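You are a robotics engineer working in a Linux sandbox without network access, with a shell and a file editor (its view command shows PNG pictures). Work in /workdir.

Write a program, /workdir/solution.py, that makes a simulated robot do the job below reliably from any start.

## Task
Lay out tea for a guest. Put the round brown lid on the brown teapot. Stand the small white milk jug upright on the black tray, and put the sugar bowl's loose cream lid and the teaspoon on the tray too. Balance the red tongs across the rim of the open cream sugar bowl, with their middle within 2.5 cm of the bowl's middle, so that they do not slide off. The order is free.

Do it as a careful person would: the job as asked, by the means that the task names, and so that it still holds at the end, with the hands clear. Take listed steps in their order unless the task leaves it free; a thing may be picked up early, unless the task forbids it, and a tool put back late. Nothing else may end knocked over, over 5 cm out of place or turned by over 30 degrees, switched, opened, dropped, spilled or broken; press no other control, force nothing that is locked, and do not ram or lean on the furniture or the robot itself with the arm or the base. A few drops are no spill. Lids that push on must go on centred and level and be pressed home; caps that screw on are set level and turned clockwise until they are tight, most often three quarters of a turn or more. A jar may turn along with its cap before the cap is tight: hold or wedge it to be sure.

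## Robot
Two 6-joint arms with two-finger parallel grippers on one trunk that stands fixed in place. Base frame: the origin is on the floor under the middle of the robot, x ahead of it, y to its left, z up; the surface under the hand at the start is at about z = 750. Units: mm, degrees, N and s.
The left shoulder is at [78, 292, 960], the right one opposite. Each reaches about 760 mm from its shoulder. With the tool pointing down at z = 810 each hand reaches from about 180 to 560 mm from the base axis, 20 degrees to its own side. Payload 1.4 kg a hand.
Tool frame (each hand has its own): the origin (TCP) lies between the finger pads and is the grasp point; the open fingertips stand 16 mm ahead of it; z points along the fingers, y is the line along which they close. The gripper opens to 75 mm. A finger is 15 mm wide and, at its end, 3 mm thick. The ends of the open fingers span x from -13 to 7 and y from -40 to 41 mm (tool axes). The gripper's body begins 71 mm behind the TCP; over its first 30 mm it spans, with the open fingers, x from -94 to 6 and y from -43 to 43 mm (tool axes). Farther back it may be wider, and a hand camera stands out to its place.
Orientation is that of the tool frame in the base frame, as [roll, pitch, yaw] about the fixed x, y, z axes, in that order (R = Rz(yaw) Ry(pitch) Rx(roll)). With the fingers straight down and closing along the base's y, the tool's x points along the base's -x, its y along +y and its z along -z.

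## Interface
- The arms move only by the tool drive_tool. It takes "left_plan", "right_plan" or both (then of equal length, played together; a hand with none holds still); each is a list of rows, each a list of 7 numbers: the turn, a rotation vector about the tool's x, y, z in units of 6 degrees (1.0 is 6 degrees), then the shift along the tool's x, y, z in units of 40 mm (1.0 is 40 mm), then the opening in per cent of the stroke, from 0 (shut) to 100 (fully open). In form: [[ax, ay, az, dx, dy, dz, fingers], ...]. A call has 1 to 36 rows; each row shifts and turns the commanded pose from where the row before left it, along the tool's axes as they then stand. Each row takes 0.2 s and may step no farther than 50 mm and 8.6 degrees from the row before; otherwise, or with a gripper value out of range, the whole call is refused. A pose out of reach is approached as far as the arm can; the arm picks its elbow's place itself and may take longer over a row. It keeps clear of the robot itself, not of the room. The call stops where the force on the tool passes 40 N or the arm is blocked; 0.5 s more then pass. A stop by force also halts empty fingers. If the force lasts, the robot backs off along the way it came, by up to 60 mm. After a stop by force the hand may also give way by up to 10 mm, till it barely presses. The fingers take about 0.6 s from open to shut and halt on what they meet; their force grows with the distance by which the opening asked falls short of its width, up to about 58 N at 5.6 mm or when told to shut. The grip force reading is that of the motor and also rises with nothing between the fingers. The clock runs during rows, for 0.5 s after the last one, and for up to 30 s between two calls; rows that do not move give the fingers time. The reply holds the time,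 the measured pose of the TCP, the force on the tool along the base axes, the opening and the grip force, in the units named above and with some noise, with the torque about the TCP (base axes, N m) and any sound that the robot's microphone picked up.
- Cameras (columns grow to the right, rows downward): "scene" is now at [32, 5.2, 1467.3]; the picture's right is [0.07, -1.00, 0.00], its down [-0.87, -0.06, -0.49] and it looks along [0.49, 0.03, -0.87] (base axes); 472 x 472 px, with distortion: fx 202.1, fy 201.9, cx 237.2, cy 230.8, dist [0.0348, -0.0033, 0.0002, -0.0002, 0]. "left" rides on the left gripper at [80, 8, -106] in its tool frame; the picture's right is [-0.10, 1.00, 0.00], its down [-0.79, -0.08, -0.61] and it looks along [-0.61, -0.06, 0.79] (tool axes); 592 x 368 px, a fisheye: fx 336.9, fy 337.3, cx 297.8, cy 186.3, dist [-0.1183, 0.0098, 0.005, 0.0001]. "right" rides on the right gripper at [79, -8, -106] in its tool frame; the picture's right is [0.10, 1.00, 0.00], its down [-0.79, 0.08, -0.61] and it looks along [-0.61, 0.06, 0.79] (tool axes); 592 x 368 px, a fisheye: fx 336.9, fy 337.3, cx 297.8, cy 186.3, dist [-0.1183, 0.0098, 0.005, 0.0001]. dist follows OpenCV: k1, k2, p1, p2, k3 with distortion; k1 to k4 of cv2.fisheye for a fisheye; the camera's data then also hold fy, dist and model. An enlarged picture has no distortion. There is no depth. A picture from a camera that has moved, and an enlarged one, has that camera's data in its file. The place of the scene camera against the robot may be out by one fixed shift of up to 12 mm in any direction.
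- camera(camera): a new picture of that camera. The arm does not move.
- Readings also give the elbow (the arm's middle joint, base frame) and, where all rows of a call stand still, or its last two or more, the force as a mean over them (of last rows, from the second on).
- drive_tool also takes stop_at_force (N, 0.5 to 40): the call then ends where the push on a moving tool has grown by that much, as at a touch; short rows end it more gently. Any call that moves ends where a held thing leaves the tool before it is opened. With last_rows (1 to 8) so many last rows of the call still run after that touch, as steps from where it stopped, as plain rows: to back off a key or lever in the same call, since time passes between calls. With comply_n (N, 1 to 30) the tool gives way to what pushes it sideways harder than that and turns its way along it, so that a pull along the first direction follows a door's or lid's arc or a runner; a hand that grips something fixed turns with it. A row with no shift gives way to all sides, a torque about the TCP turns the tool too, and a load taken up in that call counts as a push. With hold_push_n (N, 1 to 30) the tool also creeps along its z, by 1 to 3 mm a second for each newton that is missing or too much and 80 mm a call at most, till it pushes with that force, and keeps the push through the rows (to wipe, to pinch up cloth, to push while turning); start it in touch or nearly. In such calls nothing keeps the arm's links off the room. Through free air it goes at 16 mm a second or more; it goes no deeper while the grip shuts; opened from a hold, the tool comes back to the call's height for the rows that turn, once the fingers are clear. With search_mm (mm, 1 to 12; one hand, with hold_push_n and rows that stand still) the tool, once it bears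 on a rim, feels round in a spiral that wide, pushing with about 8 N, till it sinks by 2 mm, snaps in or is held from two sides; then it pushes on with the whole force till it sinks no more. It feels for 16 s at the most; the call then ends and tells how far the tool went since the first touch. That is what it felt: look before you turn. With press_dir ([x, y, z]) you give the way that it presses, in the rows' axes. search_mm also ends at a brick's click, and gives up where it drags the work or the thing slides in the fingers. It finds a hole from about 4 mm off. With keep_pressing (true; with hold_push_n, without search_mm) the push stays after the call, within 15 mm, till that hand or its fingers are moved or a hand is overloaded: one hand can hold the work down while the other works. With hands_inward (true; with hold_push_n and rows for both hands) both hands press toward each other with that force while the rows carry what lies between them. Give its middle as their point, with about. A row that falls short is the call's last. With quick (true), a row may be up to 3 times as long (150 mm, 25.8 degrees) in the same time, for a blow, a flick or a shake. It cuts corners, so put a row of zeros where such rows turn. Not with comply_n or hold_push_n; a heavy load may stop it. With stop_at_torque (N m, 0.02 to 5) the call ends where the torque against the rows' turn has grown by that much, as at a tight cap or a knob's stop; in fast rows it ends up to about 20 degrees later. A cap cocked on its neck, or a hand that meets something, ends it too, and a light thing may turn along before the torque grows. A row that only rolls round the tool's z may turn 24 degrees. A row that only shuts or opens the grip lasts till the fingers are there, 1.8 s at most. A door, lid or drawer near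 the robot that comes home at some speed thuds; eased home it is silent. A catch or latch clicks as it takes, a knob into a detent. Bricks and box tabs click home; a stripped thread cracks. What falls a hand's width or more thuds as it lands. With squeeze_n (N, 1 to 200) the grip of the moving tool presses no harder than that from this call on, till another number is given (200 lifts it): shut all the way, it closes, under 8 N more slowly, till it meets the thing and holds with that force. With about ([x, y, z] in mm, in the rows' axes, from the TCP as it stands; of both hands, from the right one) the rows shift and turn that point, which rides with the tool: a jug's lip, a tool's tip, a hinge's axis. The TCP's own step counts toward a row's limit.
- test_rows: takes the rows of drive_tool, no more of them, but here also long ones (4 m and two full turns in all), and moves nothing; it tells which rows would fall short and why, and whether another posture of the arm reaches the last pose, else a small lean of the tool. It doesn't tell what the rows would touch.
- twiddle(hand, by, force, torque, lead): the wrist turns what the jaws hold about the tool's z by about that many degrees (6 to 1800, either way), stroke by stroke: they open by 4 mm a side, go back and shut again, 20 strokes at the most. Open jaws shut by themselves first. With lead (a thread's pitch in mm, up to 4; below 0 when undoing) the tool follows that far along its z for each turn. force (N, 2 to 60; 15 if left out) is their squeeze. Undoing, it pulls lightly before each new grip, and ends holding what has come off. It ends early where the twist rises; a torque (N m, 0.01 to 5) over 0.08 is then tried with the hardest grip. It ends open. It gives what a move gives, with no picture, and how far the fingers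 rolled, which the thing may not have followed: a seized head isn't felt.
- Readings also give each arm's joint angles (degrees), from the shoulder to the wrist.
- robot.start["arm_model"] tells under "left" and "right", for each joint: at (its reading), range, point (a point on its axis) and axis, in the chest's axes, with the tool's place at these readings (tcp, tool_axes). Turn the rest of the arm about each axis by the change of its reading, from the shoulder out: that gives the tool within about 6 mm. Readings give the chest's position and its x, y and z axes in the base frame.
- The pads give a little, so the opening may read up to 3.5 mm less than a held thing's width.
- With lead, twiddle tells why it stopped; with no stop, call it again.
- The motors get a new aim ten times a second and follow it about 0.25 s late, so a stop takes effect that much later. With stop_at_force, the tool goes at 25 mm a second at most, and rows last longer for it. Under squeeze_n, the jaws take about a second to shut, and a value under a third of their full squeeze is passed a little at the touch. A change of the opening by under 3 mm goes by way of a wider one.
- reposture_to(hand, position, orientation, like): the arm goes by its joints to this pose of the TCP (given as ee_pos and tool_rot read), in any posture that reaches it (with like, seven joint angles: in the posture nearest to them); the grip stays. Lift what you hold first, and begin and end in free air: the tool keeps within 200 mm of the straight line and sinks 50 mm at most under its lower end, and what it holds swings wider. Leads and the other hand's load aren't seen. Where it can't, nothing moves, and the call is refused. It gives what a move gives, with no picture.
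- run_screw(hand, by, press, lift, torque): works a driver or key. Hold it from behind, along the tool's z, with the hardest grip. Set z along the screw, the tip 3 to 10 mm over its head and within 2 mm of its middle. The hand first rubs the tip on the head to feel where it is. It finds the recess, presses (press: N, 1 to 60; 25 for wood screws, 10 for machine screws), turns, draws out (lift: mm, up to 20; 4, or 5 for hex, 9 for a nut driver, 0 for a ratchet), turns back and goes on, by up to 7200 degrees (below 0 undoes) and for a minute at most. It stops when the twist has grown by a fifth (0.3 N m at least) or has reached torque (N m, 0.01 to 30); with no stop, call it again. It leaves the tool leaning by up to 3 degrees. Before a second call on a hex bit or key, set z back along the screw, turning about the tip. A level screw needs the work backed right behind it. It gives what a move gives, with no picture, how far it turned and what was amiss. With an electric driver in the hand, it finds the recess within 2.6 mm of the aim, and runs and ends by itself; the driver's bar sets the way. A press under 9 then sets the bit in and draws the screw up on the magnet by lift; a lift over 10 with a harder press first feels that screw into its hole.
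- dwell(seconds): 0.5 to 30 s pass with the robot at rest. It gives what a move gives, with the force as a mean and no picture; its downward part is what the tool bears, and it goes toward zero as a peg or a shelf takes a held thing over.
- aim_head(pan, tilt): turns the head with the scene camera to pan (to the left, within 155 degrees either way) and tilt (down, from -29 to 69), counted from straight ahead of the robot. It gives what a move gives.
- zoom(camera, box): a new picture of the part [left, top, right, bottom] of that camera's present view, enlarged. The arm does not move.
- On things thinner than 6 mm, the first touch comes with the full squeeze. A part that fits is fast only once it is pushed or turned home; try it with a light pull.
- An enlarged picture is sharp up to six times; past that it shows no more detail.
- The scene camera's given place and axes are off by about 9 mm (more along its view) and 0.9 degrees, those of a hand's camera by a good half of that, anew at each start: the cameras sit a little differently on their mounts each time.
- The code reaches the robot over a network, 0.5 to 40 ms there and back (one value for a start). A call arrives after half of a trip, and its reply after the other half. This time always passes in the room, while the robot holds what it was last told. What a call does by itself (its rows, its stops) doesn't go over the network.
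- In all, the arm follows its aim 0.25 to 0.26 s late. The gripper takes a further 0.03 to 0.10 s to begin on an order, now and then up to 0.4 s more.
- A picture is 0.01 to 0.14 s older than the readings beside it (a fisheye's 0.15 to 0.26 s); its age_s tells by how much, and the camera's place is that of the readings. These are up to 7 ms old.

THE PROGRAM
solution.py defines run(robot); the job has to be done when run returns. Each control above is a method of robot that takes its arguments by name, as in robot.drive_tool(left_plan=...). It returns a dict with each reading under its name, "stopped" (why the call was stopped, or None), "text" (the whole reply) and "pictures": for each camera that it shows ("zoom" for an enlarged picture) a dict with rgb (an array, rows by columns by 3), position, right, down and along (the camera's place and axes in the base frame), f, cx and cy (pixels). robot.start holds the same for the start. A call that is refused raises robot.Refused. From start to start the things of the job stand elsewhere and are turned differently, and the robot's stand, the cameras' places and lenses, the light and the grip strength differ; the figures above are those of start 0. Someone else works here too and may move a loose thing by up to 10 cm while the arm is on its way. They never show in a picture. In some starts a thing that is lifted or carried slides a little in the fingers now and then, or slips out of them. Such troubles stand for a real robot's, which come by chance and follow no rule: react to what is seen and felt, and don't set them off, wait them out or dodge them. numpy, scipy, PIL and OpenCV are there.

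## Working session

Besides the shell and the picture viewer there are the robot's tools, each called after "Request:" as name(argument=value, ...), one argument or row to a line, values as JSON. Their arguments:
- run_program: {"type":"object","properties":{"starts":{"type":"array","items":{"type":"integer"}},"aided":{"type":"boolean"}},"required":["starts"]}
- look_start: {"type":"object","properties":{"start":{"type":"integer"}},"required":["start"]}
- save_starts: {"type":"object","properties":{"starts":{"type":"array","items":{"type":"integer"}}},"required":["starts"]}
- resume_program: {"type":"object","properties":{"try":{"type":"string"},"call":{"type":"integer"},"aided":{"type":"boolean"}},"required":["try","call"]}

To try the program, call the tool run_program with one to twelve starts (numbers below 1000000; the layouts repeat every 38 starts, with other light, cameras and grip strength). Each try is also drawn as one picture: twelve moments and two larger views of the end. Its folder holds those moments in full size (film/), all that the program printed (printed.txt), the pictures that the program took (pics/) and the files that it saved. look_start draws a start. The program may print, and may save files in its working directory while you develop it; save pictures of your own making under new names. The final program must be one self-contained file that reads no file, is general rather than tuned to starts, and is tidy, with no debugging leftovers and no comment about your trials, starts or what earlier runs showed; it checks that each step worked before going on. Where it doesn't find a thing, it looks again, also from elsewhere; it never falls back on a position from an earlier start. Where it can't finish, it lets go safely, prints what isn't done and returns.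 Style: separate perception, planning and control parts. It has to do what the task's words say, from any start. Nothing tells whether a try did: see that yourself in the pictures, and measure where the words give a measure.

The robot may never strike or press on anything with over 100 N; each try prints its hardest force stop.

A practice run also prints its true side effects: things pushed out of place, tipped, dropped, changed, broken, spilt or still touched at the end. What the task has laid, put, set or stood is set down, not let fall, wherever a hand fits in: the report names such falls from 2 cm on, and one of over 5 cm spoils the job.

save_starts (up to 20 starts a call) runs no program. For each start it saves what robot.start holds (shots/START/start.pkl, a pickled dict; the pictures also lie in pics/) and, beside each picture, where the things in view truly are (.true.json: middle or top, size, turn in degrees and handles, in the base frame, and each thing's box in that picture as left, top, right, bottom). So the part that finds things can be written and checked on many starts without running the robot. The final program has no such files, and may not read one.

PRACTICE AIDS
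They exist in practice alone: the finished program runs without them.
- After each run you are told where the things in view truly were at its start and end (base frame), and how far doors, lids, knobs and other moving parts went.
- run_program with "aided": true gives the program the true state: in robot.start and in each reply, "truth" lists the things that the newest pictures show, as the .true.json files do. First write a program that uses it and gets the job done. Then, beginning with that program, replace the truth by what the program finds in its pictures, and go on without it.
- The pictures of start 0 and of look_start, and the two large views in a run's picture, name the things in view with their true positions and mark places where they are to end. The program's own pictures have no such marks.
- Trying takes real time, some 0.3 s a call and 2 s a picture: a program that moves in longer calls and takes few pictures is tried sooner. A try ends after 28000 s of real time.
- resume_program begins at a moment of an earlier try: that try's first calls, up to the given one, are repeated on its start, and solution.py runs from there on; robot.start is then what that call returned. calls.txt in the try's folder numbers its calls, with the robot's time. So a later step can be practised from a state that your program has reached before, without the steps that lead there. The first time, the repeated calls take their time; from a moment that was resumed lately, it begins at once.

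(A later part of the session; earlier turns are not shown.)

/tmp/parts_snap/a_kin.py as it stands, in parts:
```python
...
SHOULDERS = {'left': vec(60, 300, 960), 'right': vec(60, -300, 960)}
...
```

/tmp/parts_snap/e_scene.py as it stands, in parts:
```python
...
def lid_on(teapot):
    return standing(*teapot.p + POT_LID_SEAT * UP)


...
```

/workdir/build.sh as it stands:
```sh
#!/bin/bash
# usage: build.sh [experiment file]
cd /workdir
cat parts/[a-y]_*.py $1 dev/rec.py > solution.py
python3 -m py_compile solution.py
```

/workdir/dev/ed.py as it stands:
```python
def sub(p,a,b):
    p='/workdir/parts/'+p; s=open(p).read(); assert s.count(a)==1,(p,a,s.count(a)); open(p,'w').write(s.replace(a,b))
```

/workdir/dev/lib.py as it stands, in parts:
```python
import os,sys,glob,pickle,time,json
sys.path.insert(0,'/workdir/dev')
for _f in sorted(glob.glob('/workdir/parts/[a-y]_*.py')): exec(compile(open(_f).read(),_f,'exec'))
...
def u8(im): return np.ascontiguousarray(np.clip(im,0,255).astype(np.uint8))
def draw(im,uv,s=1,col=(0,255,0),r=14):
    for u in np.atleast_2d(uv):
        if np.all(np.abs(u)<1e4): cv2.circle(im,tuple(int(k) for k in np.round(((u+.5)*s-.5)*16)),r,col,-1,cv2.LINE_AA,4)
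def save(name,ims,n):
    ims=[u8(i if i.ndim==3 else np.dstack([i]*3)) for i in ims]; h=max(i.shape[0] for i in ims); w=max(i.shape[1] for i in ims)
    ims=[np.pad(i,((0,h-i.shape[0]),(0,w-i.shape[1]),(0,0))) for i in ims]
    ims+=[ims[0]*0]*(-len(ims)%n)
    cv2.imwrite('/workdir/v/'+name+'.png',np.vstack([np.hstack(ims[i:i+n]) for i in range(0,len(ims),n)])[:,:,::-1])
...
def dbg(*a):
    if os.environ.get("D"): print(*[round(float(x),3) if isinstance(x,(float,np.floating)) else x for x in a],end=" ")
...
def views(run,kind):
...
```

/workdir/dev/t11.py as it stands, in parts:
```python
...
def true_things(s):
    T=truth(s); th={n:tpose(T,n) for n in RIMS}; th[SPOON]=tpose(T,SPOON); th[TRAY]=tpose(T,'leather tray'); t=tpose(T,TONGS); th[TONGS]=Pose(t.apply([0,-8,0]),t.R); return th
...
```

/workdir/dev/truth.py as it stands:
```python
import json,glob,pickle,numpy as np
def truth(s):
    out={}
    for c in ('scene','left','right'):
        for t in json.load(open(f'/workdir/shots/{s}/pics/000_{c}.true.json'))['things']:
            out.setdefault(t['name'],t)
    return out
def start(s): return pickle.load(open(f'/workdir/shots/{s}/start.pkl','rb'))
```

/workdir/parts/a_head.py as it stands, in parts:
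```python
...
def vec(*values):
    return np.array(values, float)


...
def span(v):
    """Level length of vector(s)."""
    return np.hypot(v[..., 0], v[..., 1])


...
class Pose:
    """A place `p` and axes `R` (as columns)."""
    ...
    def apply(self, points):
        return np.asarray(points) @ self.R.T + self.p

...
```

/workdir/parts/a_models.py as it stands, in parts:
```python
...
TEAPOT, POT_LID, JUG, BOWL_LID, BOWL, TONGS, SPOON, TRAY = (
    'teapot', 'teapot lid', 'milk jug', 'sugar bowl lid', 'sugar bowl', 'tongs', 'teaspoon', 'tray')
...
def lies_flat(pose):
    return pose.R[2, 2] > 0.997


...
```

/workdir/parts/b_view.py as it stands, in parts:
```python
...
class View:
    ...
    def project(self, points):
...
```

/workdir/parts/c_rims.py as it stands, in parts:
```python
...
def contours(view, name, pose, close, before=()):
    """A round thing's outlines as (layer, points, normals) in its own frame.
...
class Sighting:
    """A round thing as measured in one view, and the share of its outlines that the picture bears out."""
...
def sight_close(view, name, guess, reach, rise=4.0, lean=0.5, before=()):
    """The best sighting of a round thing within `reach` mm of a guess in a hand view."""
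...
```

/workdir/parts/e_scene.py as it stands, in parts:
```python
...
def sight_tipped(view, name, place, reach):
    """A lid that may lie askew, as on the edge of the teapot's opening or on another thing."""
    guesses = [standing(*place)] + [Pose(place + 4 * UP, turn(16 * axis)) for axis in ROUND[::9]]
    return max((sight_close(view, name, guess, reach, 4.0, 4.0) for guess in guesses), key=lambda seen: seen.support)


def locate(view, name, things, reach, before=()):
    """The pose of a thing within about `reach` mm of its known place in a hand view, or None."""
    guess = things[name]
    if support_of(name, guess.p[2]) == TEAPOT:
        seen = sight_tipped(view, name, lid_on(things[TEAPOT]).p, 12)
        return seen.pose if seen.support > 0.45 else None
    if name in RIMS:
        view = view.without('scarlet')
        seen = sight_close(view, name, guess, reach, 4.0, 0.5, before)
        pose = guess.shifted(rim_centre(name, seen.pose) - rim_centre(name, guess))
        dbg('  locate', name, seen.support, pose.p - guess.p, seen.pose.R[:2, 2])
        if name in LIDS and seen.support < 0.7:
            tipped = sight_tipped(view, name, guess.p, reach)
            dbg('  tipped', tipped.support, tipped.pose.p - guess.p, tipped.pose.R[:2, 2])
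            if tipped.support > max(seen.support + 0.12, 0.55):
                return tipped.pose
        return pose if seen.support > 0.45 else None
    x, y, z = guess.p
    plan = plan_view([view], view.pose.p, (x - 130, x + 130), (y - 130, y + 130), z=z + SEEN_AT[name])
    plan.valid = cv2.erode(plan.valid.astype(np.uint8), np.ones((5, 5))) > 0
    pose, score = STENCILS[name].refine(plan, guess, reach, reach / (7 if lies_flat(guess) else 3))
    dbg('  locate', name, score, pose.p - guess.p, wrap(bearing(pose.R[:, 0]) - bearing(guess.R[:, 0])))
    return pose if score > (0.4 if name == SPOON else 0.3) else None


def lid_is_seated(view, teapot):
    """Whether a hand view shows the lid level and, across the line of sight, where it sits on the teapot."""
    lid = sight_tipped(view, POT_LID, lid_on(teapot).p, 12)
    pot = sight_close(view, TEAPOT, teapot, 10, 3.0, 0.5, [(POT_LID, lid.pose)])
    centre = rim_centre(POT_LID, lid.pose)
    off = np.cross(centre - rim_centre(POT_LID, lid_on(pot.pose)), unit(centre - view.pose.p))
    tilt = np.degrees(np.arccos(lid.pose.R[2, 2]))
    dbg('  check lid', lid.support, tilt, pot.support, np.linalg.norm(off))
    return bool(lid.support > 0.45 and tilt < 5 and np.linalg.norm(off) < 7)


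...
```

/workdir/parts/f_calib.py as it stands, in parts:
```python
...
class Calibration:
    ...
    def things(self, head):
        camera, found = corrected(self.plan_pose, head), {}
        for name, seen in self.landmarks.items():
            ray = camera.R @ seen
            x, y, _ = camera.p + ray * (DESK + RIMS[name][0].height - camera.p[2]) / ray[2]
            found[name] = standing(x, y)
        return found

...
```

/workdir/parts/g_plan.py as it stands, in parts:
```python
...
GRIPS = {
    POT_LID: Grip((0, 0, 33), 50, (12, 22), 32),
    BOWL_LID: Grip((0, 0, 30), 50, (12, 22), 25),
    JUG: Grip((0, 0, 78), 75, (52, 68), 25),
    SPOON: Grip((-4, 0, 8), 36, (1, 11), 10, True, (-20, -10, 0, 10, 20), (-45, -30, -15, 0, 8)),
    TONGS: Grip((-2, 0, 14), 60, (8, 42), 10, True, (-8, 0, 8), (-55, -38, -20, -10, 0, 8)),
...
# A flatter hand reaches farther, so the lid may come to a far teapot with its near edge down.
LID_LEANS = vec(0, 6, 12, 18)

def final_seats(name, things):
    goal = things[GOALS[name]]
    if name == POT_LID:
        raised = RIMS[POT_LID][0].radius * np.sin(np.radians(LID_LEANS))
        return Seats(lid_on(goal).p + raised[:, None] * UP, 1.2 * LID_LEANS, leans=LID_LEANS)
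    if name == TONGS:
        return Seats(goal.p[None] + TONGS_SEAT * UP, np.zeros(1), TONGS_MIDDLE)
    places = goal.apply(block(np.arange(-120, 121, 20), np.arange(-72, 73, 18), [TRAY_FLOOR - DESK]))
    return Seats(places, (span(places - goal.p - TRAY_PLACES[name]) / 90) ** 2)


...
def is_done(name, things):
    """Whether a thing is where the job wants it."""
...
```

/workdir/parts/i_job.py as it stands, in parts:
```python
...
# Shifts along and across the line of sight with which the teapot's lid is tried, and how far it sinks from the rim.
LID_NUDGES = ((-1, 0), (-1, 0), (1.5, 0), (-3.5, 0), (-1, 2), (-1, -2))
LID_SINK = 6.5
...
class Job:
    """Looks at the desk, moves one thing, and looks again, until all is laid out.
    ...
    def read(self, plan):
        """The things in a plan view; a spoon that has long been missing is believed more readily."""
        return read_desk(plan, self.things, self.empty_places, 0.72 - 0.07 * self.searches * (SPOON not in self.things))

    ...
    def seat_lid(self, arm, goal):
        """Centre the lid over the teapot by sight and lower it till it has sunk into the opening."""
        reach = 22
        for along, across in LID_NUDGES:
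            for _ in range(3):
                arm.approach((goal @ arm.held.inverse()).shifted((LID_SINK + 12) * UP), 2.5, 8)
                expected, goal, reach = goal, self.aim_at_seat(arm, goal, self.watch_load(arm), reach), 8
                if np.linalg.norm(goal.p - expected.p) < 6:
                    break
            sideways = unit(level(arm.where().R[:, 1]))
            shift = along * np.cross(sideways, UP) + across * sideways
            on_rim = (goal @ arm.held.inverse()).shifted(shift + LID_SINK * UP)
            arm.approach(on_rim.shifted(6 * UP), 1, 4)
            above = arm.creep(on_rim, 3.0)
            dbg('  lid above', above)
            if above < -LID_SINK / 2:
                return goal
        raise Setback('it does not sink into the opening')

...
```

View /workdir/v/a.png

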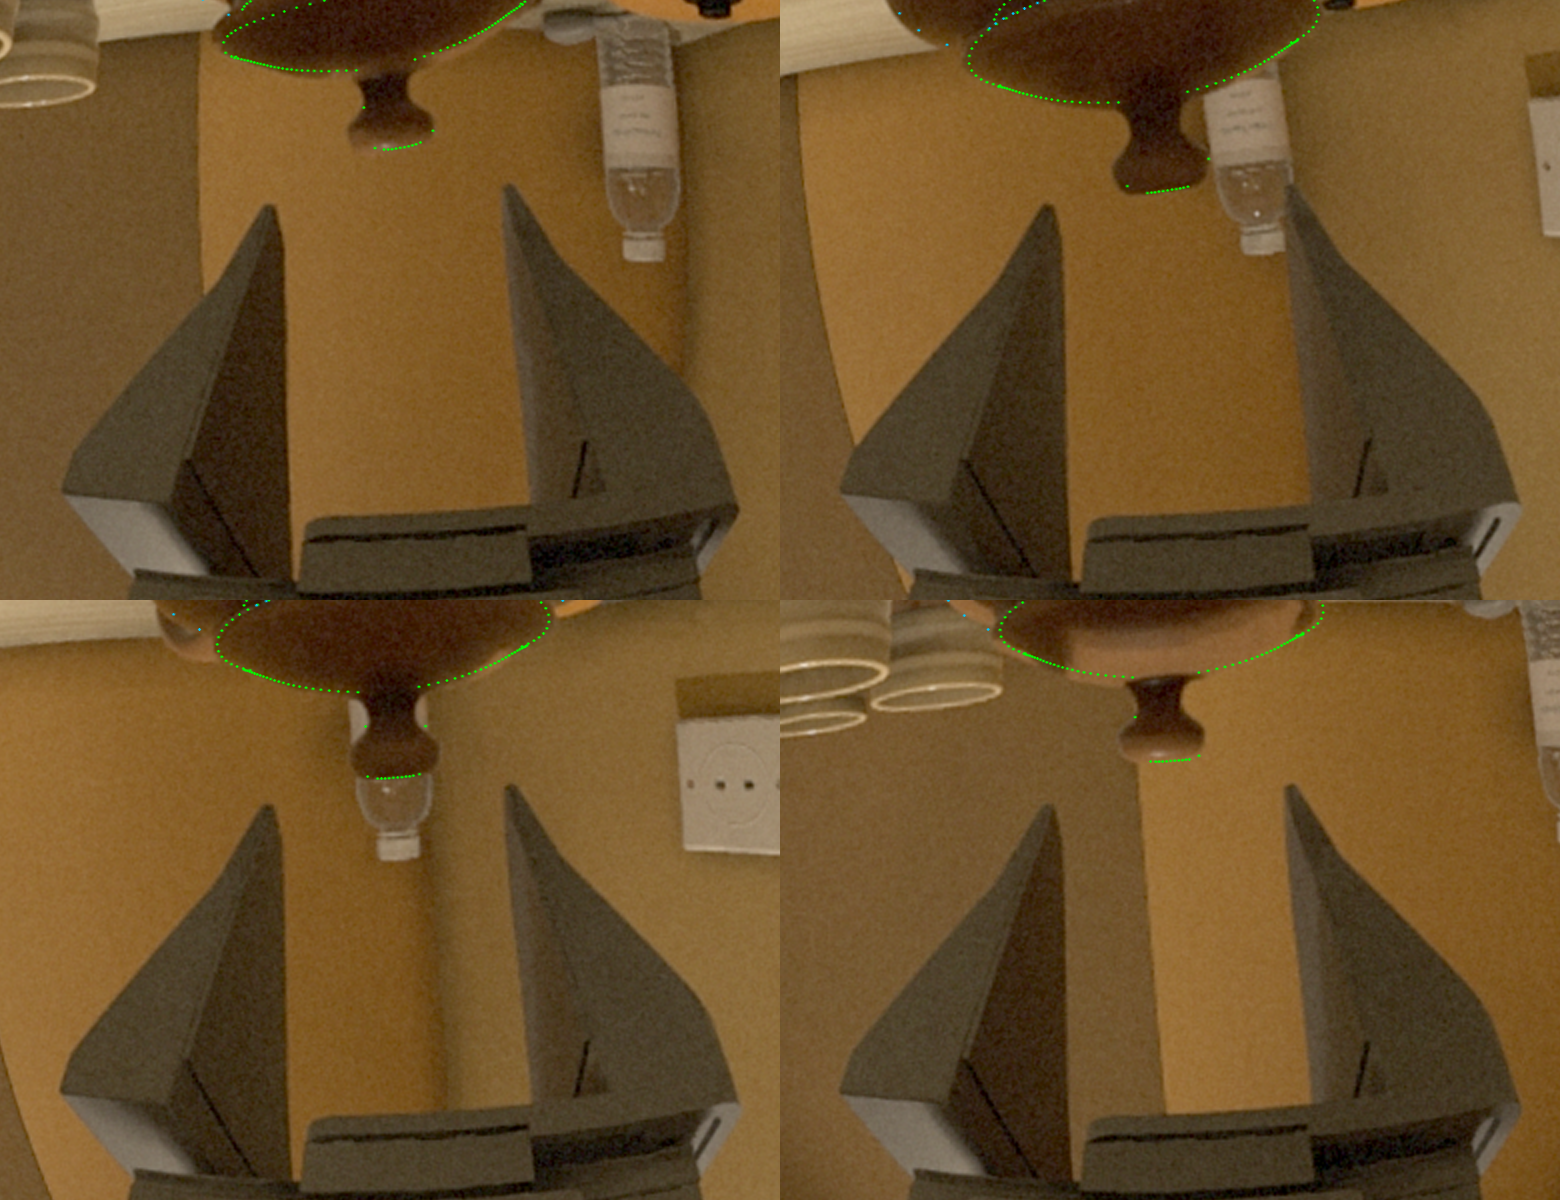

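```bash
cd /workdir/dev; cat > /tmp/p.py <<'E'
from ed import sub
sub('g_plan.py','1.2 * LID_LEANS','1.6 * LID_LEANS')
sub('g_plan.py','vec(0, 6, 12, 18)','vec(0, 9, 18)')
sub('e_scene.py','''        seen = sight_tipped(view, name, lid_on(things[TEAPOT]).p, 12)
        return seen.pose if seen.support > 0.45 else None''','''        seen = sight_tipped(view, name, lid_on(things[TEAPOT]).p, 12)
        return seen.pose if seen.support > 0.35 else None''')
sub('e_scene.py','lid.support > 0.45 and tilt < 5','lid.support > 0.35 and tilt < 5')
sub('i_job.py','(-3.5, 0), (-1, 2)','(-3.5, 0), (4, 0), (-1, 2)')
sub('i_job.py','''        """Centre the lid over the teapot by sight and lower it till it has sunk into the opening."""
''','''        """Centre the lid over the teapot by sight and lower it till it has sunk into the opening.

        A lid that leans is only laid on the opening, where a flatter hand can take it again.
        """
''')
sub('i_job.py','if above < -LID_SINK / 2:','if above < -LID_SINK / 2 or not lies_flat(goal):')
E
PYTHONPATH=. python3 /tmp/p.py; cat > e32.py <<'E'


# experiment: lid only, forced lean on the first move
GOALS = {POT_LID: TEAPOT}
_carry_out = Job.carry_out
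_work = Job.work
def _w(self):
    global LID_LEANS
    LID_LEANS = vec(18 if int(self.robot.start['left_ee_pos'][0] * 10) % 2 else 9)
    GRIPS[POT_LID] = replace(GRIPS[POT_LID], best_pitch=75)
    _work(self)
def _c(self, move):
    global LID_LEANS
    dbg('LEAN', LID_LEANS)
    r = _carry_out(self, move)
    if is_done(POT_LID, self.things): LID_LEANS = vec(0, 9, 18)
    return r
Job.work, Job.carry_out = _w, _c
E
cd ..; ./build.sh dev/e32.py; python3 - <<'E'
import sys; sys.path.insert(0,'/workdir/dev')
from t11 import *
print(sorted([(int(span(true_things(s)[TEAPOT].p-SHOULDERS['left'])),s) for s in range(38)])[::-1][:12])
E
```

```text
[(676, 33), (661, 12), (651, 26), (634, 3), (627, 16), (621, 17), (619, 5), (588, 14), (586, 18), (583, 13), (582, 22), (582, 1)]
```

Request:
run_program(
  starts=[33,12,26,3,16,17],
  aided=true,
)

```text
start 33: the program ran to its end; ended at 49 s after 42 calls; force stops 0; side effects: none; picture: runs/028_start33/film.png
truly, at the start (base frame, mm): teapot lid middle [643.0, 282.0, 770.0], turned -13.0 degrees; teapot middle [710.0, 479.0, 797.0], turned -10.0 degrees; milk jug middle [608.0, -10.0, 800.0], turned 0.0 degrees; tea tray top [415.0, -266.0, 755.0], turned 93.0 degrees; sugar bowl lid middle [706.0, 108.0, 768.0], turned 139.0 degrees; teaspoon middle [447.0, -51.0, 757.0], turned 17.0 degrees; tongs middle [553.0, 276.0, 765.0], turned -90.0 degrees; sugar bowl middle [473.0, 135.0, 782.0], turned 99.0 degrees; leather tray middle [415.0, -266.0, 761.0], turned 93.0 degrees
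truly, at the end (base frame, mm): teapot lid middle [643.0, 282.0, 770.0], turned -13.0 degrees; teapot middle [710.0, 479.0, 797.0], turned -10.0 degrees; milk jug middle [608.0, -10.0, 800.0], turned 0.0 degrees; tea tray top [415.0, -266.0, 755.0], turned 93.0 degrees; sugar bowl lid middle [706.0, 108.0, 768.0], turned 139.0 degrees; teaspoon middle [447.0, -51.0, 757.0], turned 17.0 degrees; tongs middle [553.0, 276.0, 765.0], turned -90.0 degrees; sugar bowl middle [473.0, 135.0, 782.0], turned 99.0 degrees; leather tray middle [415.0, -266.0, 761.0], turned 93.0 degrees; tea bag middle [597.0, -460.0, 760.0]
truly, parts that move: top desk drawer slides from 0 (shut) to 360 (open) mm: 0 at the start, 0 to 0 on the way, 0 at the end; kettle lid turns from 0 (shut) to 80 (open) degrees: 0 at the start, 0 to 0 on the way, 0 at the end; kettle switch turns from 0 (shut) to 14 (open) degrees: 0 at the start, 0 to 0 on the way, 0 at the end; kettle lid button slides from 0 (shut) to 3 (open) mm: -0 at the start, -0 to -0 on the way, -0 at the end
Stopped: 'tongs'.
Not done: the lid is not on the teapot.

start 12: the program ran to its end; ended at 48 s after 42 calls; force stops 0; side effects: none; picture: runs/028_start12/film.png
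truly, at the start (base frame, mm): teapot lid middle [512.0, 322.0, 770.0], turned -48.0 degrees; teapot middle [704.0, 439.0, 797.0], turned -6.0 degrees; milk jug middle [545.0, -44.0, 800.0], turned -2.0 degrees; tea tray top [410.0, -270.0, 755.0], turned -90.0 degrees; sugar bowl lid middle [643.0, 61.0, 768.0], turned -82.0 degrees; teaspoon middle [336.0, -37.0, 757.0], turned 144.0 degrees; tongs middle [372.0, 368.0, 765.0], turned -90.0 degrees; sugar bowl middle [327.0, 174.0, 782.0], turned 158.0 degrees; leather tray middle [410.0, -270.0, 761.0], turned -90.0 degrees; top desk drawer middle [459.0, 80.0, 613.0], slid to 0.0 (shut 0.0, open 360.0)
truly, at the end (base frame, mm): teapot lid middle [512.0, 322.0, 770.0], turned -48.0 degrees; teapot middle [704.0, 439.0, 797.0], turned -6.0 degrees; milk jug middle [545.0, -44.0, 800.0], turned -2.0 degrees; tea tray top [410.0, -270.0, 755.0], turned -90.0 degrees; sugar bowl lid middle [643.0, 61.0, 768.0], turned -82.0 degrees; teaspoon middle [336.0, -37.0, 757.0], turned 144.0 degrees; tongs middle [372.0, 368.0, 765.0], turned -90.0 degrees; sugar bowl middle [327.0, 174.0, 782.0], turned 158.0 degrees; leather tray middle [410.0, -270.0, 761.0], turned -90.0 degrees; tea bag middle [547.0, -510.0, 760.0]
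truly, parts that move: top desk drawer slides from 0 (shut) to 360 (open) mm: 0 at the start, 0 to 0 on the way, 0 at the end; kettle lid turns from 0 (shut) to 80 (open) degrees: 0 at the start, 0 to 0 on the way, 0 at the end; kettle switch turns from 0 (shut) to 14 (open) degrees: 0 at the start, 0 to 0 on the way, 0 at the end; desk light switch rocker turns from -7 (shut) to 7 (open) degrees: 7 at the start, 7 to 7 on the way, 7 at the end; kettle lid button slides from 0 (shut) to 3 (open) mm: -0 at the start, -0 to -0 on the way, -0 at the end
Stopped: 'tongs'.
Not done: the lid is not on the teapot.

start 26: the program ran to its end; ended at 50 s after 42 calls; force stops 0; side effects: none; picture: runs/028_start26/film.png
truly, at the start (base frame, mm): teapot lid middle [519.0, 232.0, 770.0], turned -79.0 degrees; teapot middle [689.0, 479.0, 797.0], turned -168.0 degrees; milk jug middle [630.0, -21.0, 800.0], turned -31.0 degrees; tea tray top [410.0, -220.0, 755.0], turned -90.0 degrees; sugar bowl lid middle [626.0, 115.0, 768.0], turned -132.0 degrees; teaspoon middle [398.0, 11.0, 757.0], turned 8.0 degrees; tongs middle [515.0, 422.0, 765.0], turned -90.0 degrees; sugar bowl middle [288.0, 183.0, 782.0], turned -96.0 degrees; leather tray middle [410.0, -220.0, 761.0], turned -90.0 degrees; top desk drawer middle [459.0, 130.0, 613.0], slid to 0.0 (shut 0.0, open 360.0)
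truly, at the end (base frame, mm): teapot lid middle [519.0, 232.0, 770.0], turned -79.0 degrees; teapot middle [689.0, 479.0, 797.0], turned -168.0 degrees; milk jug middle [630.0, -21.0, 800.0], turned -31.0 degrees; tea tray top [410.0, -220.0, 755.0], turned -90.0 degrees; sugar bowl lid middle [626.0, 115.0, 768.0], turned -132.0 degrees; teaspoon middle [398.0, 11.0, 757.0], turned 8.0 degrees; tongs middle [515.0, 422.0, 765.0], turned -90.0 degrees; sugar bowl middle [288.0, 183.0, 782.0], turned -96.0 degrees; leather tray middle [410.0, -220.0, 761.0], turned -90.0 degrees; tea bag middle [547.0, -460.0, 760.0]
truly, parts that move: top desk drawer slides from 0 (shut) to 360 (open) mm: 0 at the start, 0 to 0 on the way, 0 at the end; kettle lid turns from 0 (shut) to 80 (open) degrees: 0 at the start, 0 to 0 on the way, 0 at the end; kettle switch turns from 0 (shut) to 14 (open) degrees: 0 at the start, 0 to 0 on the way, 0 at the end; desk light switch rocker turns from -7 (shut) to 7 (open) degrees: 7 at the start, 7 to 7 on the way, 7 at the end; kettle lid button slides from 0 (shut) to 3 (open) mm: -0 at the start, -0 to -0 on the way, -0 at the end
Stopped: 'tongs'.
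Not done: the lid is not on the teapot.

start 3: the program ran to its end; ended at 48 s after 42 calls; force stops 0; side effects: none; picture: runs/028_start3/film.png
truly, at the start (base frame, mm): teapot lid middle [552.0, 225.0, 770.0], turned 73.0 degrees; teapot middle [679.0, 453.0, 797.0], turned 180.0 degrees; milk jug middle [558.0, -60.0, 800.0], turned 0.0 degrees; tea tray top [410.0, -270.0, 755.0], turned -90.0 degrees; sugar bowl lid middle [567.0, 121.0, 768.0], turned 11.0 degrees; teaspoon middle [400.0, 59.0, 757.0], turned -12.0 degrees; tongs middle [346.0, 349.0, 765.0], turned -90.0 degrees; sugar bowl middle [429.0, 190.0, 782.0], turned 102.0 degrees; leather tray middle [410.0, -270.0, 761.0], turned -90.0 degrees; top desk drawer middle [459.0, 80.0, 613.0], slid to 0.0 (shut 0.0, open 360.0)
truly, at the end (base frame, mm): teapot lid middle [552.0, 225.0, 770.0], turned 73.0 degrees; teapot middle [679.0, 453.0, 797.0], turned 180.0 degrees; milk jug middle [558.0, -60.0, 800.0], turned 0.0 degrees; tea tray top [410.0, -270.0, 755.0], turned -90.0 degrees; sugar bowl lid middle [567.0, 121.0, 768.0], turned 11.0 degrees; teaspoon middle [400.0, 59.0, 757.0], turned -12.0 degrees; tongs middle [346.0, 349.0, 765.0], turned -90.0 degrees; sugar bowl middle [429.0, 190.0, 782.0], turned 102.0 degrees; leather tray middle [410.0, -270.0, 761.0], turned -90.0 degrees; tea bag middle [547.0, -510.0, 760.0]
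truly, parts that move: top desk drawer slides from 0 (shut) to 360 (open) mm: 0 at the start, 0 to 0 on the way, 0 at the end; kettle lid turns from 0 (shut) to 80 (open) degrees: 0 at the start, 0 to 0 on the way, 0 at the end; kettle switch turns from 0 (shut) to 14 (open) degrees: 0 at the start, 0 to 0 on the way, 0 at the end; desk light switch rocker turns from -7 (shut) to 7 (open) degrees: 7 at the start, 7 to 7 on the way, 7 at the end; kettle lid button slides from 0 (shut) to 3 (open) mm: -0 at the start, -0 to -0 on the way, -0 at the end
Stopped: 'tongs'.
Not done: the lid is not on the teapot.

start 16: the program ran to its end; ended at 48 s after 42 calls; force stops 0; side effects: none; picture: runs/028_start16/film.png
truly, at the start (base frame, mm): teapot lid middle [629.0, 251.0, 770.0], turned 94.0 degrees; teapot middle [677.0, 400.0, 797.0], turned 0.0 degrees; milk jug middle [663.0, -42.0, 800.0], turned 176.0 degrees; tea tray top [430.0, -178.0, 755.0], turned -74.0 degrees; sugar bowl lid middle [636.0, 74.0, 768.0], turned -26.0 degrees; teaspoon middle [405.0, 71.0, 757.0], turned -14.0 degrees; tongs middle [508.0, 385.0, 765.0], turned -90.0 degrees; sugar bowl middle [448.0, 232.0, 782.0], turned -109.0 degrees; leather tray middle [430.0, -178.0, 761.0], turned -74.0 degrees
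truly, at the end (base frame, mm): teapot lid middle [629.0, 251.0, 770.0], turned 94.0 degrees; teapot middle [677.0, 400.0, 797.0], turned 0.0 degrees; milk jug middle [663.0, -42.0, 800.0], turned 176.0 degrees; tea tray top [430.0, -178.0, 755.0], turned -74.0 degrees; sugar bowl lid middle [636.0, 74.0, 768.0], turned -26.0 degrees; teaspoon middle [405.0, 71.0, 757.0], turned -14.0 degrees; tongs middle [508.0, 385.0, 765.0], turned -90.0 degrees; sugar bowl middle [448.0, 232.0, 782.0], turned -109.0 degrees; leather tray middle [430.0, -178.0, 761.0], turned -74.0 degrees; tea bag middle [597.0, -460.0, 760.0]
truly, parts that move: top desk drawer slides from 0 (shut) to 360 (open) mm: 0 at the start, 0 to 0 on the way, 0 at the end; kettle lid turns from 0 (shut) to 80 (open) degrees: 0 at the start, 0 to 0 on the way, 0 at the end; kettle lid button slides from 0 (shut) to 3 (open) mm: -0 at the start, -0 to -0 on the way, -0 at the end; kettle switch turns from 0 (shut) to 14 (open) degrees: 0 at the start, 0 to 0 on the way, 0 at the end
Stopped: 'tongs'.
Not done: the lid is not on the teapot.

start 17: the program ran to its end; ended at 49 s after 42 calls; force stops 0; side effects: none; picture: runs/028_start17/film.png
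truly, at the start (base frame, mm): teapot lid middle [575.0, 227.0, 770.0], turned -176.0 degrees; teapot middle [677.0, 350.0, 797.0], turned 0.0 degrees; milk jug middle [608.0, -60.0, 800.0], turned 0.0 degrees; tea tray top [402.0, -271.0, 755.0], turned 85.0 degrees; sugar bowl lid middle [591.0, 34.0, 768.0], turned 85.0 degrees; teaspoon middle [461.0, 38.0, 757.0], turned 6.0 degrees; tongs middle [389.0, 338.0, 765.0], turned -90.0 degrees; sugar bowl middle [454.0, 131.0, 782.0], turned 162.0 degrees; leather tray middle [402.0, -271.0, 761.0], turned 85.0 degrees; top desk drawer middle [509.0, 80.0, 613.0], slid to 0.0 (shut 0.0, open 360.0)
truly, at the end (base frame, mm): teapot lid middle [575.0, 227.0, 770.0], turned -176.0 degrees; teapot middle [677.0, 350.0, 797.0], turned 0.0 degrees; milk jug middle [608.0, -60.0, 800.0], turned 0.0 degrees; tea tray top [402.0, -271.0, 755.0], turned 85.0 degrees; sugar bowl lid middle [591.0, 34.0, 768.0], turned 85.0 degrees; teaspoon middle [461.0, 38.0, 757.0], turned 6.0 degrees; tongs middle [389.0, 338.0, 765.0], turned -90.0 degrees; sugar bowl middle [454.0, 131.0, 782.0], turned 162.0 degrees; leather tray middle [402.0, -271.0, 761.0], turned 85.0 degrees; tea bag middle [597.0, -510.0, 760.0]
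truly, parts that move: top desk drawer slides from 0 (shut) to 360 (open) mm: 0 at the start, 0 to 0 on the way, 0 at the end; kettle lid turns from 0 (shut) to 80 (open) degrees: 0 at the start, 0 to 0 on the way, 0 at the end; kettle switch turns from 0 (shut) to 14 (open) degrees: 0 at the start, 0 to 0 on the way, 0 at the end; kettle lid button slides from 0 (shut) to 3 (open) mm: -0 at the start, -0 to -0 on the way, -0 at the end
Stopped: 'tongs'.
Not done: the lid is not on the teapot.
```

```bash
cd /workdir; sed -i 's/^GOALS = {POT_LID: TEAPOT}$/Job.unfinished = lambda self: [POT_LID] if POT_LID not in self.settled else []/' dev/e32.py; rm -rf runs/028_*; ./build.sh dev/e32.py; echo ok
```

```text
ok
```

Request:
run_program(
  starts=[33,12,26,3,16],
  aided=true,
)

```text
start 33: the program ran to its end; ended at 354 s after 392 calls; force stops 0; side effects: none; picture: runs/029_start33/film.png
truly, at the start (base frame, mm): teapot lid middle [643.0, 282.0, 770.0], turned -13.0 degrees; teapot middle [710.0, 479.0, 797.0], turned -10.0 degrees; milk jug middle [608.0, -10.0, 800.0], turned 0.0 degrees; tea tray top [415.0, -266.0, 755.0], turned 93.0 degrees; sugar bowl lid middle [706.0, 108.0, 768.0], turned 139.0 degrees; teaspoon middle [447.0, -51.0, 757.0], turned 17.0 degrees; tongs middle [553.0, 276.0, 765.0], turned -90.0 degrees; sugar bowl middle [473.0, 135.0, 782.0], turned 99.0 degrees; leather tray middle [415.0, -266.0, 761.0], turned 93.0 degrees
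truly, at the end (base frame, mm): teapot lid middle [710.0, 474.0, 858.0], turned -6.0 degrees; teapot middle [711.0, 477.0, 797.0], turned -14.0 degrees; milk jug middle [608.0, -10.0, 800.0], turned 0.0 degrees; tea tray top [415.0, -266.0, 755.0], turned 93.0 degrees; sugar bowl lid middle [706.0, 108.0, 768.0], turned 139.0 degrees; teaspoon middle [447.0, -51.0, 757.0], turned 17.0 degrees; tongs middle [553.0, 276.0, 765.0], turned -90.0 degrees; sugar bowl middle [473.0, 135.0, 782.0], turned 99.0 degrees; leather tray middle [415.0, -266.0, 761.0], turned 93.0 degrees; tea bag middle [597.0, -460.0, 760.0]
truly, parts that move: top desk drawer slides from 0 (shut) to 360 (open) mm: 0 at the start, 0 to 0 on the way, 0 at the end; kettle lid turns from 0 (shut) to 80 (open) degrees: 0 at the start, 0 to 0 on the way, 0 at the end; kettle switch turns from 0 (shut) to 14 (open) degrees: 0 at the start, 0 to 0 on the way, 0 at the end; kettle lid button slides from 0 (shut) to 3 (open) mm: -0 at the start, -0 to -0 on the way, -0 at the end; earbud case lid turns from 0 (shut) to 100 (open) degrees: -0 at the start, -0 to -0 on the way, -0 at the end
The teapot lid did not stay in place.
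Moving the teapot lid: the teapot is not where it was.
Tea is laid out.

start 12: the program ran to its end; ended at 100 s after 110 calls; force stops 0; side effects: none; picture: runs/029_start12/film.png
truly, at the start (base frame, mm): teapot lid middle [512.0, 322.0, 770.0], turned -48.0 degrees; teapot middle [704.0, 439.0, 797.0], turned -6.0 degrees; milk jug middle [545.0, -44.0, 800.0], turned -2.0 degrees; tea tray top [410.0, -270.0, 755.0], turned -90.0 degrees; sugar bowl lid middle [643.0, 61.0, 768.0], turned -82.0 degrees; teaspoon middle [336.0, -37.0, 757.0], turned 144.0 degrees; tongs middle [372.0, 368.0, 765.0], turned -90.0 degrees; sugar bowl middle [327.0, 174.0, 782.0], turned 158.0 degrees; leather tray middle [410.0, -270.0, 761.0], turned -90.0 degrees; top desk drawer middle [459.0, 80.0, 613.0], slid to 0.0 (shut 0.0, open 360.0)
truly, at the end (base frame, mm): teapot lid middle [704.0, 439.0, 857.0], turned -75.0 degrees; teapot middle [704.0, 439.0, 797.0], turned -6.0 degrees; milk jug middle [545.0, -44.0, 800.0], turned -2.0 degrees; tea tray top [410.0, -270.0, 755.0], turned -90.0 degrees; sugar bowl lid middle [643.0, 61.0, 768.0], turned -82.0 degrees; teaspoon middle [336.0, -37.0, 757.0], turned 144.0 degrees; tongs middle [372.0, 368.0, 765.0], turned -90.0 degrees; sugar bowl middle [327.0, 174.0, 782.0], turned 158.0 degrees; leather tray middle [410.0, -270.0, 761.0], turned -90.0 degrees; tea bag middle [547.0, -510.0, 760.0]
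truly, parts that move: top desk drawer slides from 0 (shut) to 360 (open) mm: 0 at the start, 0 to 0 on the way, 0 at the end; kettle lid turns from 0 (shut) to 80 (open) degrees: 0 at the start, 0 to 0 on the way, 0 at the end; kettle switch turns from 0 (shut) to 14 (open) degrees: 0 at the start, 0 to 0 on the way, 0 at the end; desk light switch rocker turns from -7 (shut) to 7 (open) degrees: 7 at the start, 7 to 7 on the way, 7 at the end; kettle lid button slides from 0 (shut) to 3 (open) mm: -0 at the start, -0 to -0 on the way, -0 at the end; earbud case lid turns from 0 (shut) to 100 (open) degrees: -0 at the start, -0 to -0 on the way, -0 at the end
Tea is laid out.

start 26: the program ran to its end; ended at 102 s after 109 calls; force stops 0; side effects: none; picture: runs/029_start26/film.png
truly, at the start (base frame, mm): teapot lid middle [519.0, 232.0, 770.0], turned -79.0 degrees; teapot middle [689.0, 479.0, 797.0], turned -168.0 degrees; milk jug middle [630.0, -21.0, 800.0], turned -31.0 degrees; tea tray top [410.0, -220.0, 755.0], turned -90.0 degrees; sugar bowl lid middle [626.0, 115.0, 768.0], turned -132.0 degrees; teaspoon middle [398.0, 11.0, 757.0], turned 8.0 degrees; tongs middle [515.0, 422.0, 765.0], turned -90.0 degrees; sugar bowl middle [288.0, 183.0, 782.0], turned -96.0 degrees; leather tray middle [410.0, -220.0, 761.0], turned -90.0 degrees; top desk drawer middle [459.0, 130.0, 613.0], slid to 0.0 (shut 0.0, open 360.0)
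truly, at the end (base frame, mm): teapot lid middle [684.0, 477.0, 854.0], turned -57.0 degrees; teapot middle [689.0, 479.0, 797.0], turned -168.0 degrees; milk jug middle [630.0, -21.0, 800.0], turned -31.0 degrees; tea tray top [410.0, -220.0, 755.0], turned -90.0 degrees; sugar bowl lid middle [626.0, 115.0, 768.0], turned -132.0 degrees; teaspoon middle [398.0, 11.0, 757.0], turned 8.0 degrees; tongs middle [515.0, 422.0, 765.0], turned -90.0 degrees; sugar bowl middle [288.0, 183.0, 782.0], turned -96.0 degrees; leather tray middle [410.0, -220.0, 761.0], turned -90.0 degrees; tea bag middle [547.0, -460.0, 760.0]
truly, parts that move: top desk drawer slides from 0 (shut) to 360 (open) mm: 0 at the start, 0 to 0 on the way, 0 at the end; kettle lid turns from 0 (shut) to 80 (open) degrees: 0 at the start, 0 to 0 on the way, 0 at the end; kettle switch turns from 0 (shut) to 14 (open) degrees: 0 at the start, 0 to 0 on the way, 0 at the end; kettle lid button slides from 0 (shut) to 3 (open) mm: -0 at the start, -0 to -0 on the way, -0 at the end; desk light switch rocker turns from -7 (shut) to 7 (open) degrees: 7 at the start, 7 to 7 on the way, 7 at the end; earbud case lid turns from 0 (shut) to 100 (open) degrees: -0 at the start, -0 to -0 on the way, -0 at the end
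Tea is laid out.

start 3: the program ran to its end; ended at 110 s after 123 calls; force stops 0; side effects: none; picture: runs/029_start3/film.png
truly, at the start (base frame, mm): teapot lid middle [552.0, 225.0, 770.0], turned 73.0 degrees; teapot middle [679.0, 453.0, 797.0], turned 180.0 degrees; milk jug middle [558.0, -60.0, 800.0], turned 0.0 degrees; tea tray top [410.0, -270.0, 755.0], turned -90.0 degrees; sugar bowl lid middle [567.0, 121.0, 768.0], turned 11.0 degrees; teaspoon middle [400.0, 59.0, 757.0], turned -12.0 degrees; tongs middle [346.0, 349.0, 765.0], turned -90.0 degrees; sugar bowl middle [429.0, 190.0, 782.0], turned 102.0 degrees; leather tray middle [410.0, -270.0, 761.0], turned -90.0 degrees; top desk drawer middle [459.0, 80.0, 613.0], slid to 0.0 (shut 0.0, open 360.0)
truly, at the end (base frame, mm): teapot lid middle [678.0, 454.0, 854.0], turned 135.0 degrees; teapot middle [679.0, 453.0, 797.0], turned 180.0 degrees; milk jug middle [558.0, -60.0, 800.0], turned 0.0 degrees; tea tray top [410.0, -270.0, 755.0], turned -90.0 degrees; sugar bowl lid middle [567.0, 121.0, 768.0], turned 11.0 degrees; teaspoon middle [400.0, 59.0, 757.0], turned -12.0 degrees; tongs middle [346.0, 349.0, 765.0], turned -90.0 degrees; sugar bowl middle [429.0, 190.0, 782.0], turned 102.0 degrees; leather tray middle [410.0, -270.0, 761.0], turned -90.0 degrees; tea bag middle [547.0, -510.0, 760.0]
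truly, parts that move: top desk drawer slides from 0 (shut) to 360 (open) mm: 0 at the start, 0 to 0 on the way, 0 at the end; kettle lid turns from 0 (shut) to 80 (open) degrees: 0 at the start, 0 to 0 on the way, 0 at the end; kettle switch turns from 0 (shut) to 14 (open) degrees: 0 at the start, 0 to 0 on the way, 0 at the end; desk light switch rocker turns from -7 (shut) to 7 (open) degrees: 7 at the start, 7 to 7 on the way, 7 at the end; kettle lid button slides from 0 (shut) to 3 (open) mm: -0 at the start, -0 to -0 on the way, -0 at the end; earbud case lid turns from 0 (shut) to 100 (open) degrees: -0 at the start, -0 to -0 on the way, -0 at the end
Tea is laid out.

start 16: the program ran to its end; ended at 101 s after 108 calls; force stops 0; side effects: none; picture: runs/029_start16/film.png
truly, at the start (base frame, mm): teapot lid middle [629.0, 251.0, 770.0], turned 94.0 degrees; teapot middle [677.0, 400.0, 797.0], turned 0.0 degrees; milk jug middle [663.0, -42.0, 800.0], turned 176.0 degrees; tea tray top [430.0, -178.0, 755.0], turned -74.0 degrees; sugar bowl lid middle [636.0, 74.0, 768.0], turned -26.0 degrees; teaspoon middle [405.0, 71.0, 757.0], turned -14.0 degrees; tongs middle [508.0, 385.0, 765.0], turned -90.0 degrees; sugar bowl middle [448.0, 232.0, 782.0], turned -109.0 degrees; leather tray middle [430.0, -178.0, 761.0], turned -74.0 degrees
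truly, at the end (base frame, mm): teapot lid middle [679.0, 401.0, 854.0], turned 68.0 degrees; teapot middle [677.0, 400.0, 797.0], turned 0.0 degrees; milk jug middle [663.0, -42.0, 800.0], turned 176.0 degrees; tea tray top [430.0, -178.0, 755.0], turned -74.0 degrees; sugar bowl lid middle [636.0, 74.0, 768.0], turned -26.0 degrees; teaspoon middle [405.0, 71.0, 757.0], turned -14.0 degrees; tongs middle [508.0, 385.0, 765.0], turned -90.0 degrees; sugar bowl middle [448.0, 232.0, 782.0], turned -109.0 degrees; leather tray middle [430.0, -178.0, 761.0], turned -74.0 degrees; tea bag middle [597.0, -460.0, 760.0]
truly, parts that move: top desk drawer slides from 0 (shut) to 360 (open) mm: 0 at the start, 0 to 0 on the way, 0 at the end; kettle lid turns from 0 (shut) to 80 (open) degrees: 0 at the start, 0 to 0 on the way, 0 at the end; kettle lid button slides from 0 (shut) to 3 (open) mm: -0 at the start, -0 to -0 on the way, -0 at the end; kettle switch turns from 0 (shut) to 14 (open) degrees: 0 at the start, 0 to 0 on the way, 0 at the end; earbud case lid turns from 0 (shut) to 100 (open) degrees: -0 at the start, -0 to -0 on the way, -0 at the end
Tea is laid out.
```

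```bash
cd /workdir; for s in 33 12 26 3 16; do echo == $s; grep "MOVE\|SETBACK\|check lid\|lid above\|LEAN\|locate teapot [01]\|TRUE teapot lid" runs/029_start$s/dbg.txt | python3 -c "
import sys
L=sys.stdin.read().splitlines()
for i,l in enumerate(L):
    if 'TRUE' in l and i+1<len(L) and ('TRUE' in L[i+1] or 'check' not in L[i+1] and 'above' not in L[i+1]): continue
    if 'locate' in l and float(l.split()[4])>0.5: continue
    print(l[:110])
"; done
```

```text
== 33
40 34.6 LEAN [18.]
40 34.6 MOVE teapot lid left 33.37 True 40.0 [625.6  282.61 790.66] [704.24 481.21 844.48]
98        TRUE teapot lid [699. 478. 873.  18.] 4.0 [-13.76  -0.51 873.  ]
99 95.9   lid above 0.03
101        TRUE teapot lid [710. 480. 858.  13.] 8.0 [ -2.76   1.49 858.  ]
107 102.5   check lid 0.59 13.24 0.44 3.48
121 110.3 LEAN [ 0.  9. 18.]
121 110.3 MOVE teapot lid left 0.47 True 65.0 [693.08 476.83 871.23] [701.81 479.27 834.  ]
131 126.9   check lid 0.51 13.26 0.38 6.62
165 163.3   locate teapot 0.49 [-0.36 -0.64  1.67] [-0.   -0.01]
174        TRUE teapot lid [699. 478. 866.  15.] 12.0 [-14.7    2.72 866.  ]
174 170.3   lid above 10.86
176 171.3   locate teapot 0.47 [-1.66 -1.07 -1.17] [-0.   -0.01]
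181        TRUE teapot lid [701. 474. 864.  14.] 12.0 [-12.7   -1.28 864.  ]
182 176.1   lid above 8.69
185 177.8   locate teapot 0.34 [-0.78  4.39 -1.51] [-0.    0.02]
185 177.8 SETBACK the teapot is not where it was
206 197.9   locate teapot 0.42 [5.32 2.78 0.32] [-0.01  0.  ]
209        TRUE teapot lid [700. 477. 865.  15.] 12.0 [-13.72   1.68 865.  ]
216 205.9   lid above 12.38
218 206.9   locate teapot 0.4 [0.35 3.21 0.5 ] [-0.   -0.01]
246 226.9 LEAN [ 0.  9. 18.]
246 226.9 MOVE teapot lid left 0.75 True 65.0 [687.85 472.02 871.23] [695.22 477.29 834.  ]
258 244.6   check lid 0.46 13.37 0.41 9.16
292        TRUE teapot lid [707. 471. 861.  14.] -6.0 [ -6.72  -4.32 861.  ]
292 281.3   lid above 0.66
313        TRUE teapot lid [709. 470. 861.  13.] -6.0 [ -4.72  -5.32 861.  ]
314 297.8   lid above -1.36
329        TRUE teapot lid [711. 471. 861.  14.] -6.0 [ -2.72  -4.32 861.  ]
329 309.0   lid above 0.03
351        TRUE teapot lid [705. 472. 860.  15.] -6.0 [ -8.72  -3.32 860.  ]
351 325.3   lid above -3.12
368        TRUE teapot lid [712. 475. 858.  15.] -6.0 [ -1.72  -0.32 858.  ]
368 337.9   lid above -4.29
370        TRUE teapot lid [710. 474. 858.  16.] -6.0 [ -3.72  -1.32 858.  ]
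378 346.2   check lid 0.55 3.1 0.51 6.8
== 12
40 34.0 LEAN [18.]
40 34.0 MOVE teapot lid left 33.51 True 45.0 [516.58 321.26 790.07] [719.64 445.58 844.48]
87        TRUE teapot lid [699. 438. 876.  18.] -79.0 [ -7.78  -0.71 876.  ]
87 85.0   lid above 4.99
89        TRUE teapot lid [704. 439. 857.  10.] -75.0 [ -2.78   0.29 857.  ]
95 91.8   check lid 0.52 1.48 0.37 4.11
== 26
40 35.4 LEAN [18.]
40 35.4 MOVE teapot lid left 32.62 True 45.0 [519.96 229.64 790.07] [698.47 473.93 844.48]
85        TRUE teapot lid [681. 477. 867.  13.] -55.0 [ -5.26  -1.42 867.  ]
85 85.9   lid above -4.67
87        TRUE teapot lid [684. 477. 854.   0.] -57.0 [ -2.26  -1.42 854.  ]
94 93.4   check lid 0.52 1.66 0.49 2.37
== 3
40 33.3 LEAN [9.]
40 33.3 MOVE teapot lid left 18.95 True 45.0 [554.91 233.82 790.07] [686.48 458.43 839.3 ]
98        TRUE teapot lid [675. 455. 860.  11.] 135.0 [ -1.2   2.  860. ]
98 93.4   lid above -7.28
100        TRUE teapot lid [678. 454. 854.   0.] 135.0 [  1.8   1.  854. ]
108 101.3   check lid 0.58 1.57 0.27 0.83
== 16
40 33.8 LEAN [9.]
40 33.8 MOVE teapot lid left 19.77 True 45.0 [618.8  247.79 790.07] [677.84 402.4  839.3 ]
85        TRUE teapot lid [677. 401. 859.   8.] 68.0 [ -2.8   1.  859. ]
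85 85.4   lid above -6.62
87        TRUE teapot lid [679. 401. 854.   0.] 68.0 [ -0.8   1.  854. ]
94 92.8   check lid 0.58 1.12 0.45 1.19
```

```bash
cd /workdir/dev; cat > t70.py <<'E'
from lib import *
ims=[]
for spec in sys.argv[1:]:
  run,idx=spec.split(':'); want=list(map(int,idx.split(',')))
  for o in views(run,'hand'):
    if o['i'] not in want: continue
    v=o['view']; th=o['things']; pot=th[TEAPOT]
    lid=sight_tipped(v,POT_LID,lid_on(pot).p,12) if not o['load'] else Sighting(o['tool']@Pose(*o['held']),0)
    p=sight_close(v,TEAPOT,pot,10,3.0,0.5,[(POT_LID,lid.pose)])
    im=cv2.resize(u8((v.rgb/255)**.5*255),None,fx=2,fy=2,interpolation=cv2.INTER_CUBIC)
    for n,s,b,c in ((POT_LID,lid,(),(0,255,0)),(TEAPOT,p,[(POT_LID,lid.pose)],(0,200,255))):
        draw(im,v.project(s.pose.apply(contours(v,n,s.pose,True,b)[0][1]))[::2],2,c,12)
    print(o['i'],'pitch %.0f'%np.degrees(np.arcsin(-o['tool'].R[2,0])),lid.support,lid.pose.p,lid.pose.R[:2,2],p.support,p.pose.p,'cam',v.pose.p)
    ims.append(im[0:400,280:920][::-1,::-1])
save('a',ims,2)
E
python3 t70.py 029_start12:95 029_start33:378,107 029_start26:94
```

```text
95 pitch 63 0.5222711127153391 [725.63 451.18 837.06] [ 0.02 -0.02] 0.3747203767172845 [705.53 450.6  753.92] cam [550.16 427.72 885.45]
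107 pitch 60 0.5894494928423106 [693.09 484.79 840.57] [ 0.22 -0.06] 0.4361773566524403 [699.68 483.55 752.13] cam [547.15 452.16 890.81]
378 pitch 60 0.549526367486802 [709.51 477.15 841.2 ] [-0.05  0.02] 0.5076240767251815 [704.03 479.1  751.56] cam [578.07 452.4  873.88]
94 pitch 58 0.5193677667168759 [698.58 476.86 834.09] [ 0.   -0.03] 0.4937607666498529 [687.94 479.12 751.9 ] cam [547.75 444.29 885.35]
```

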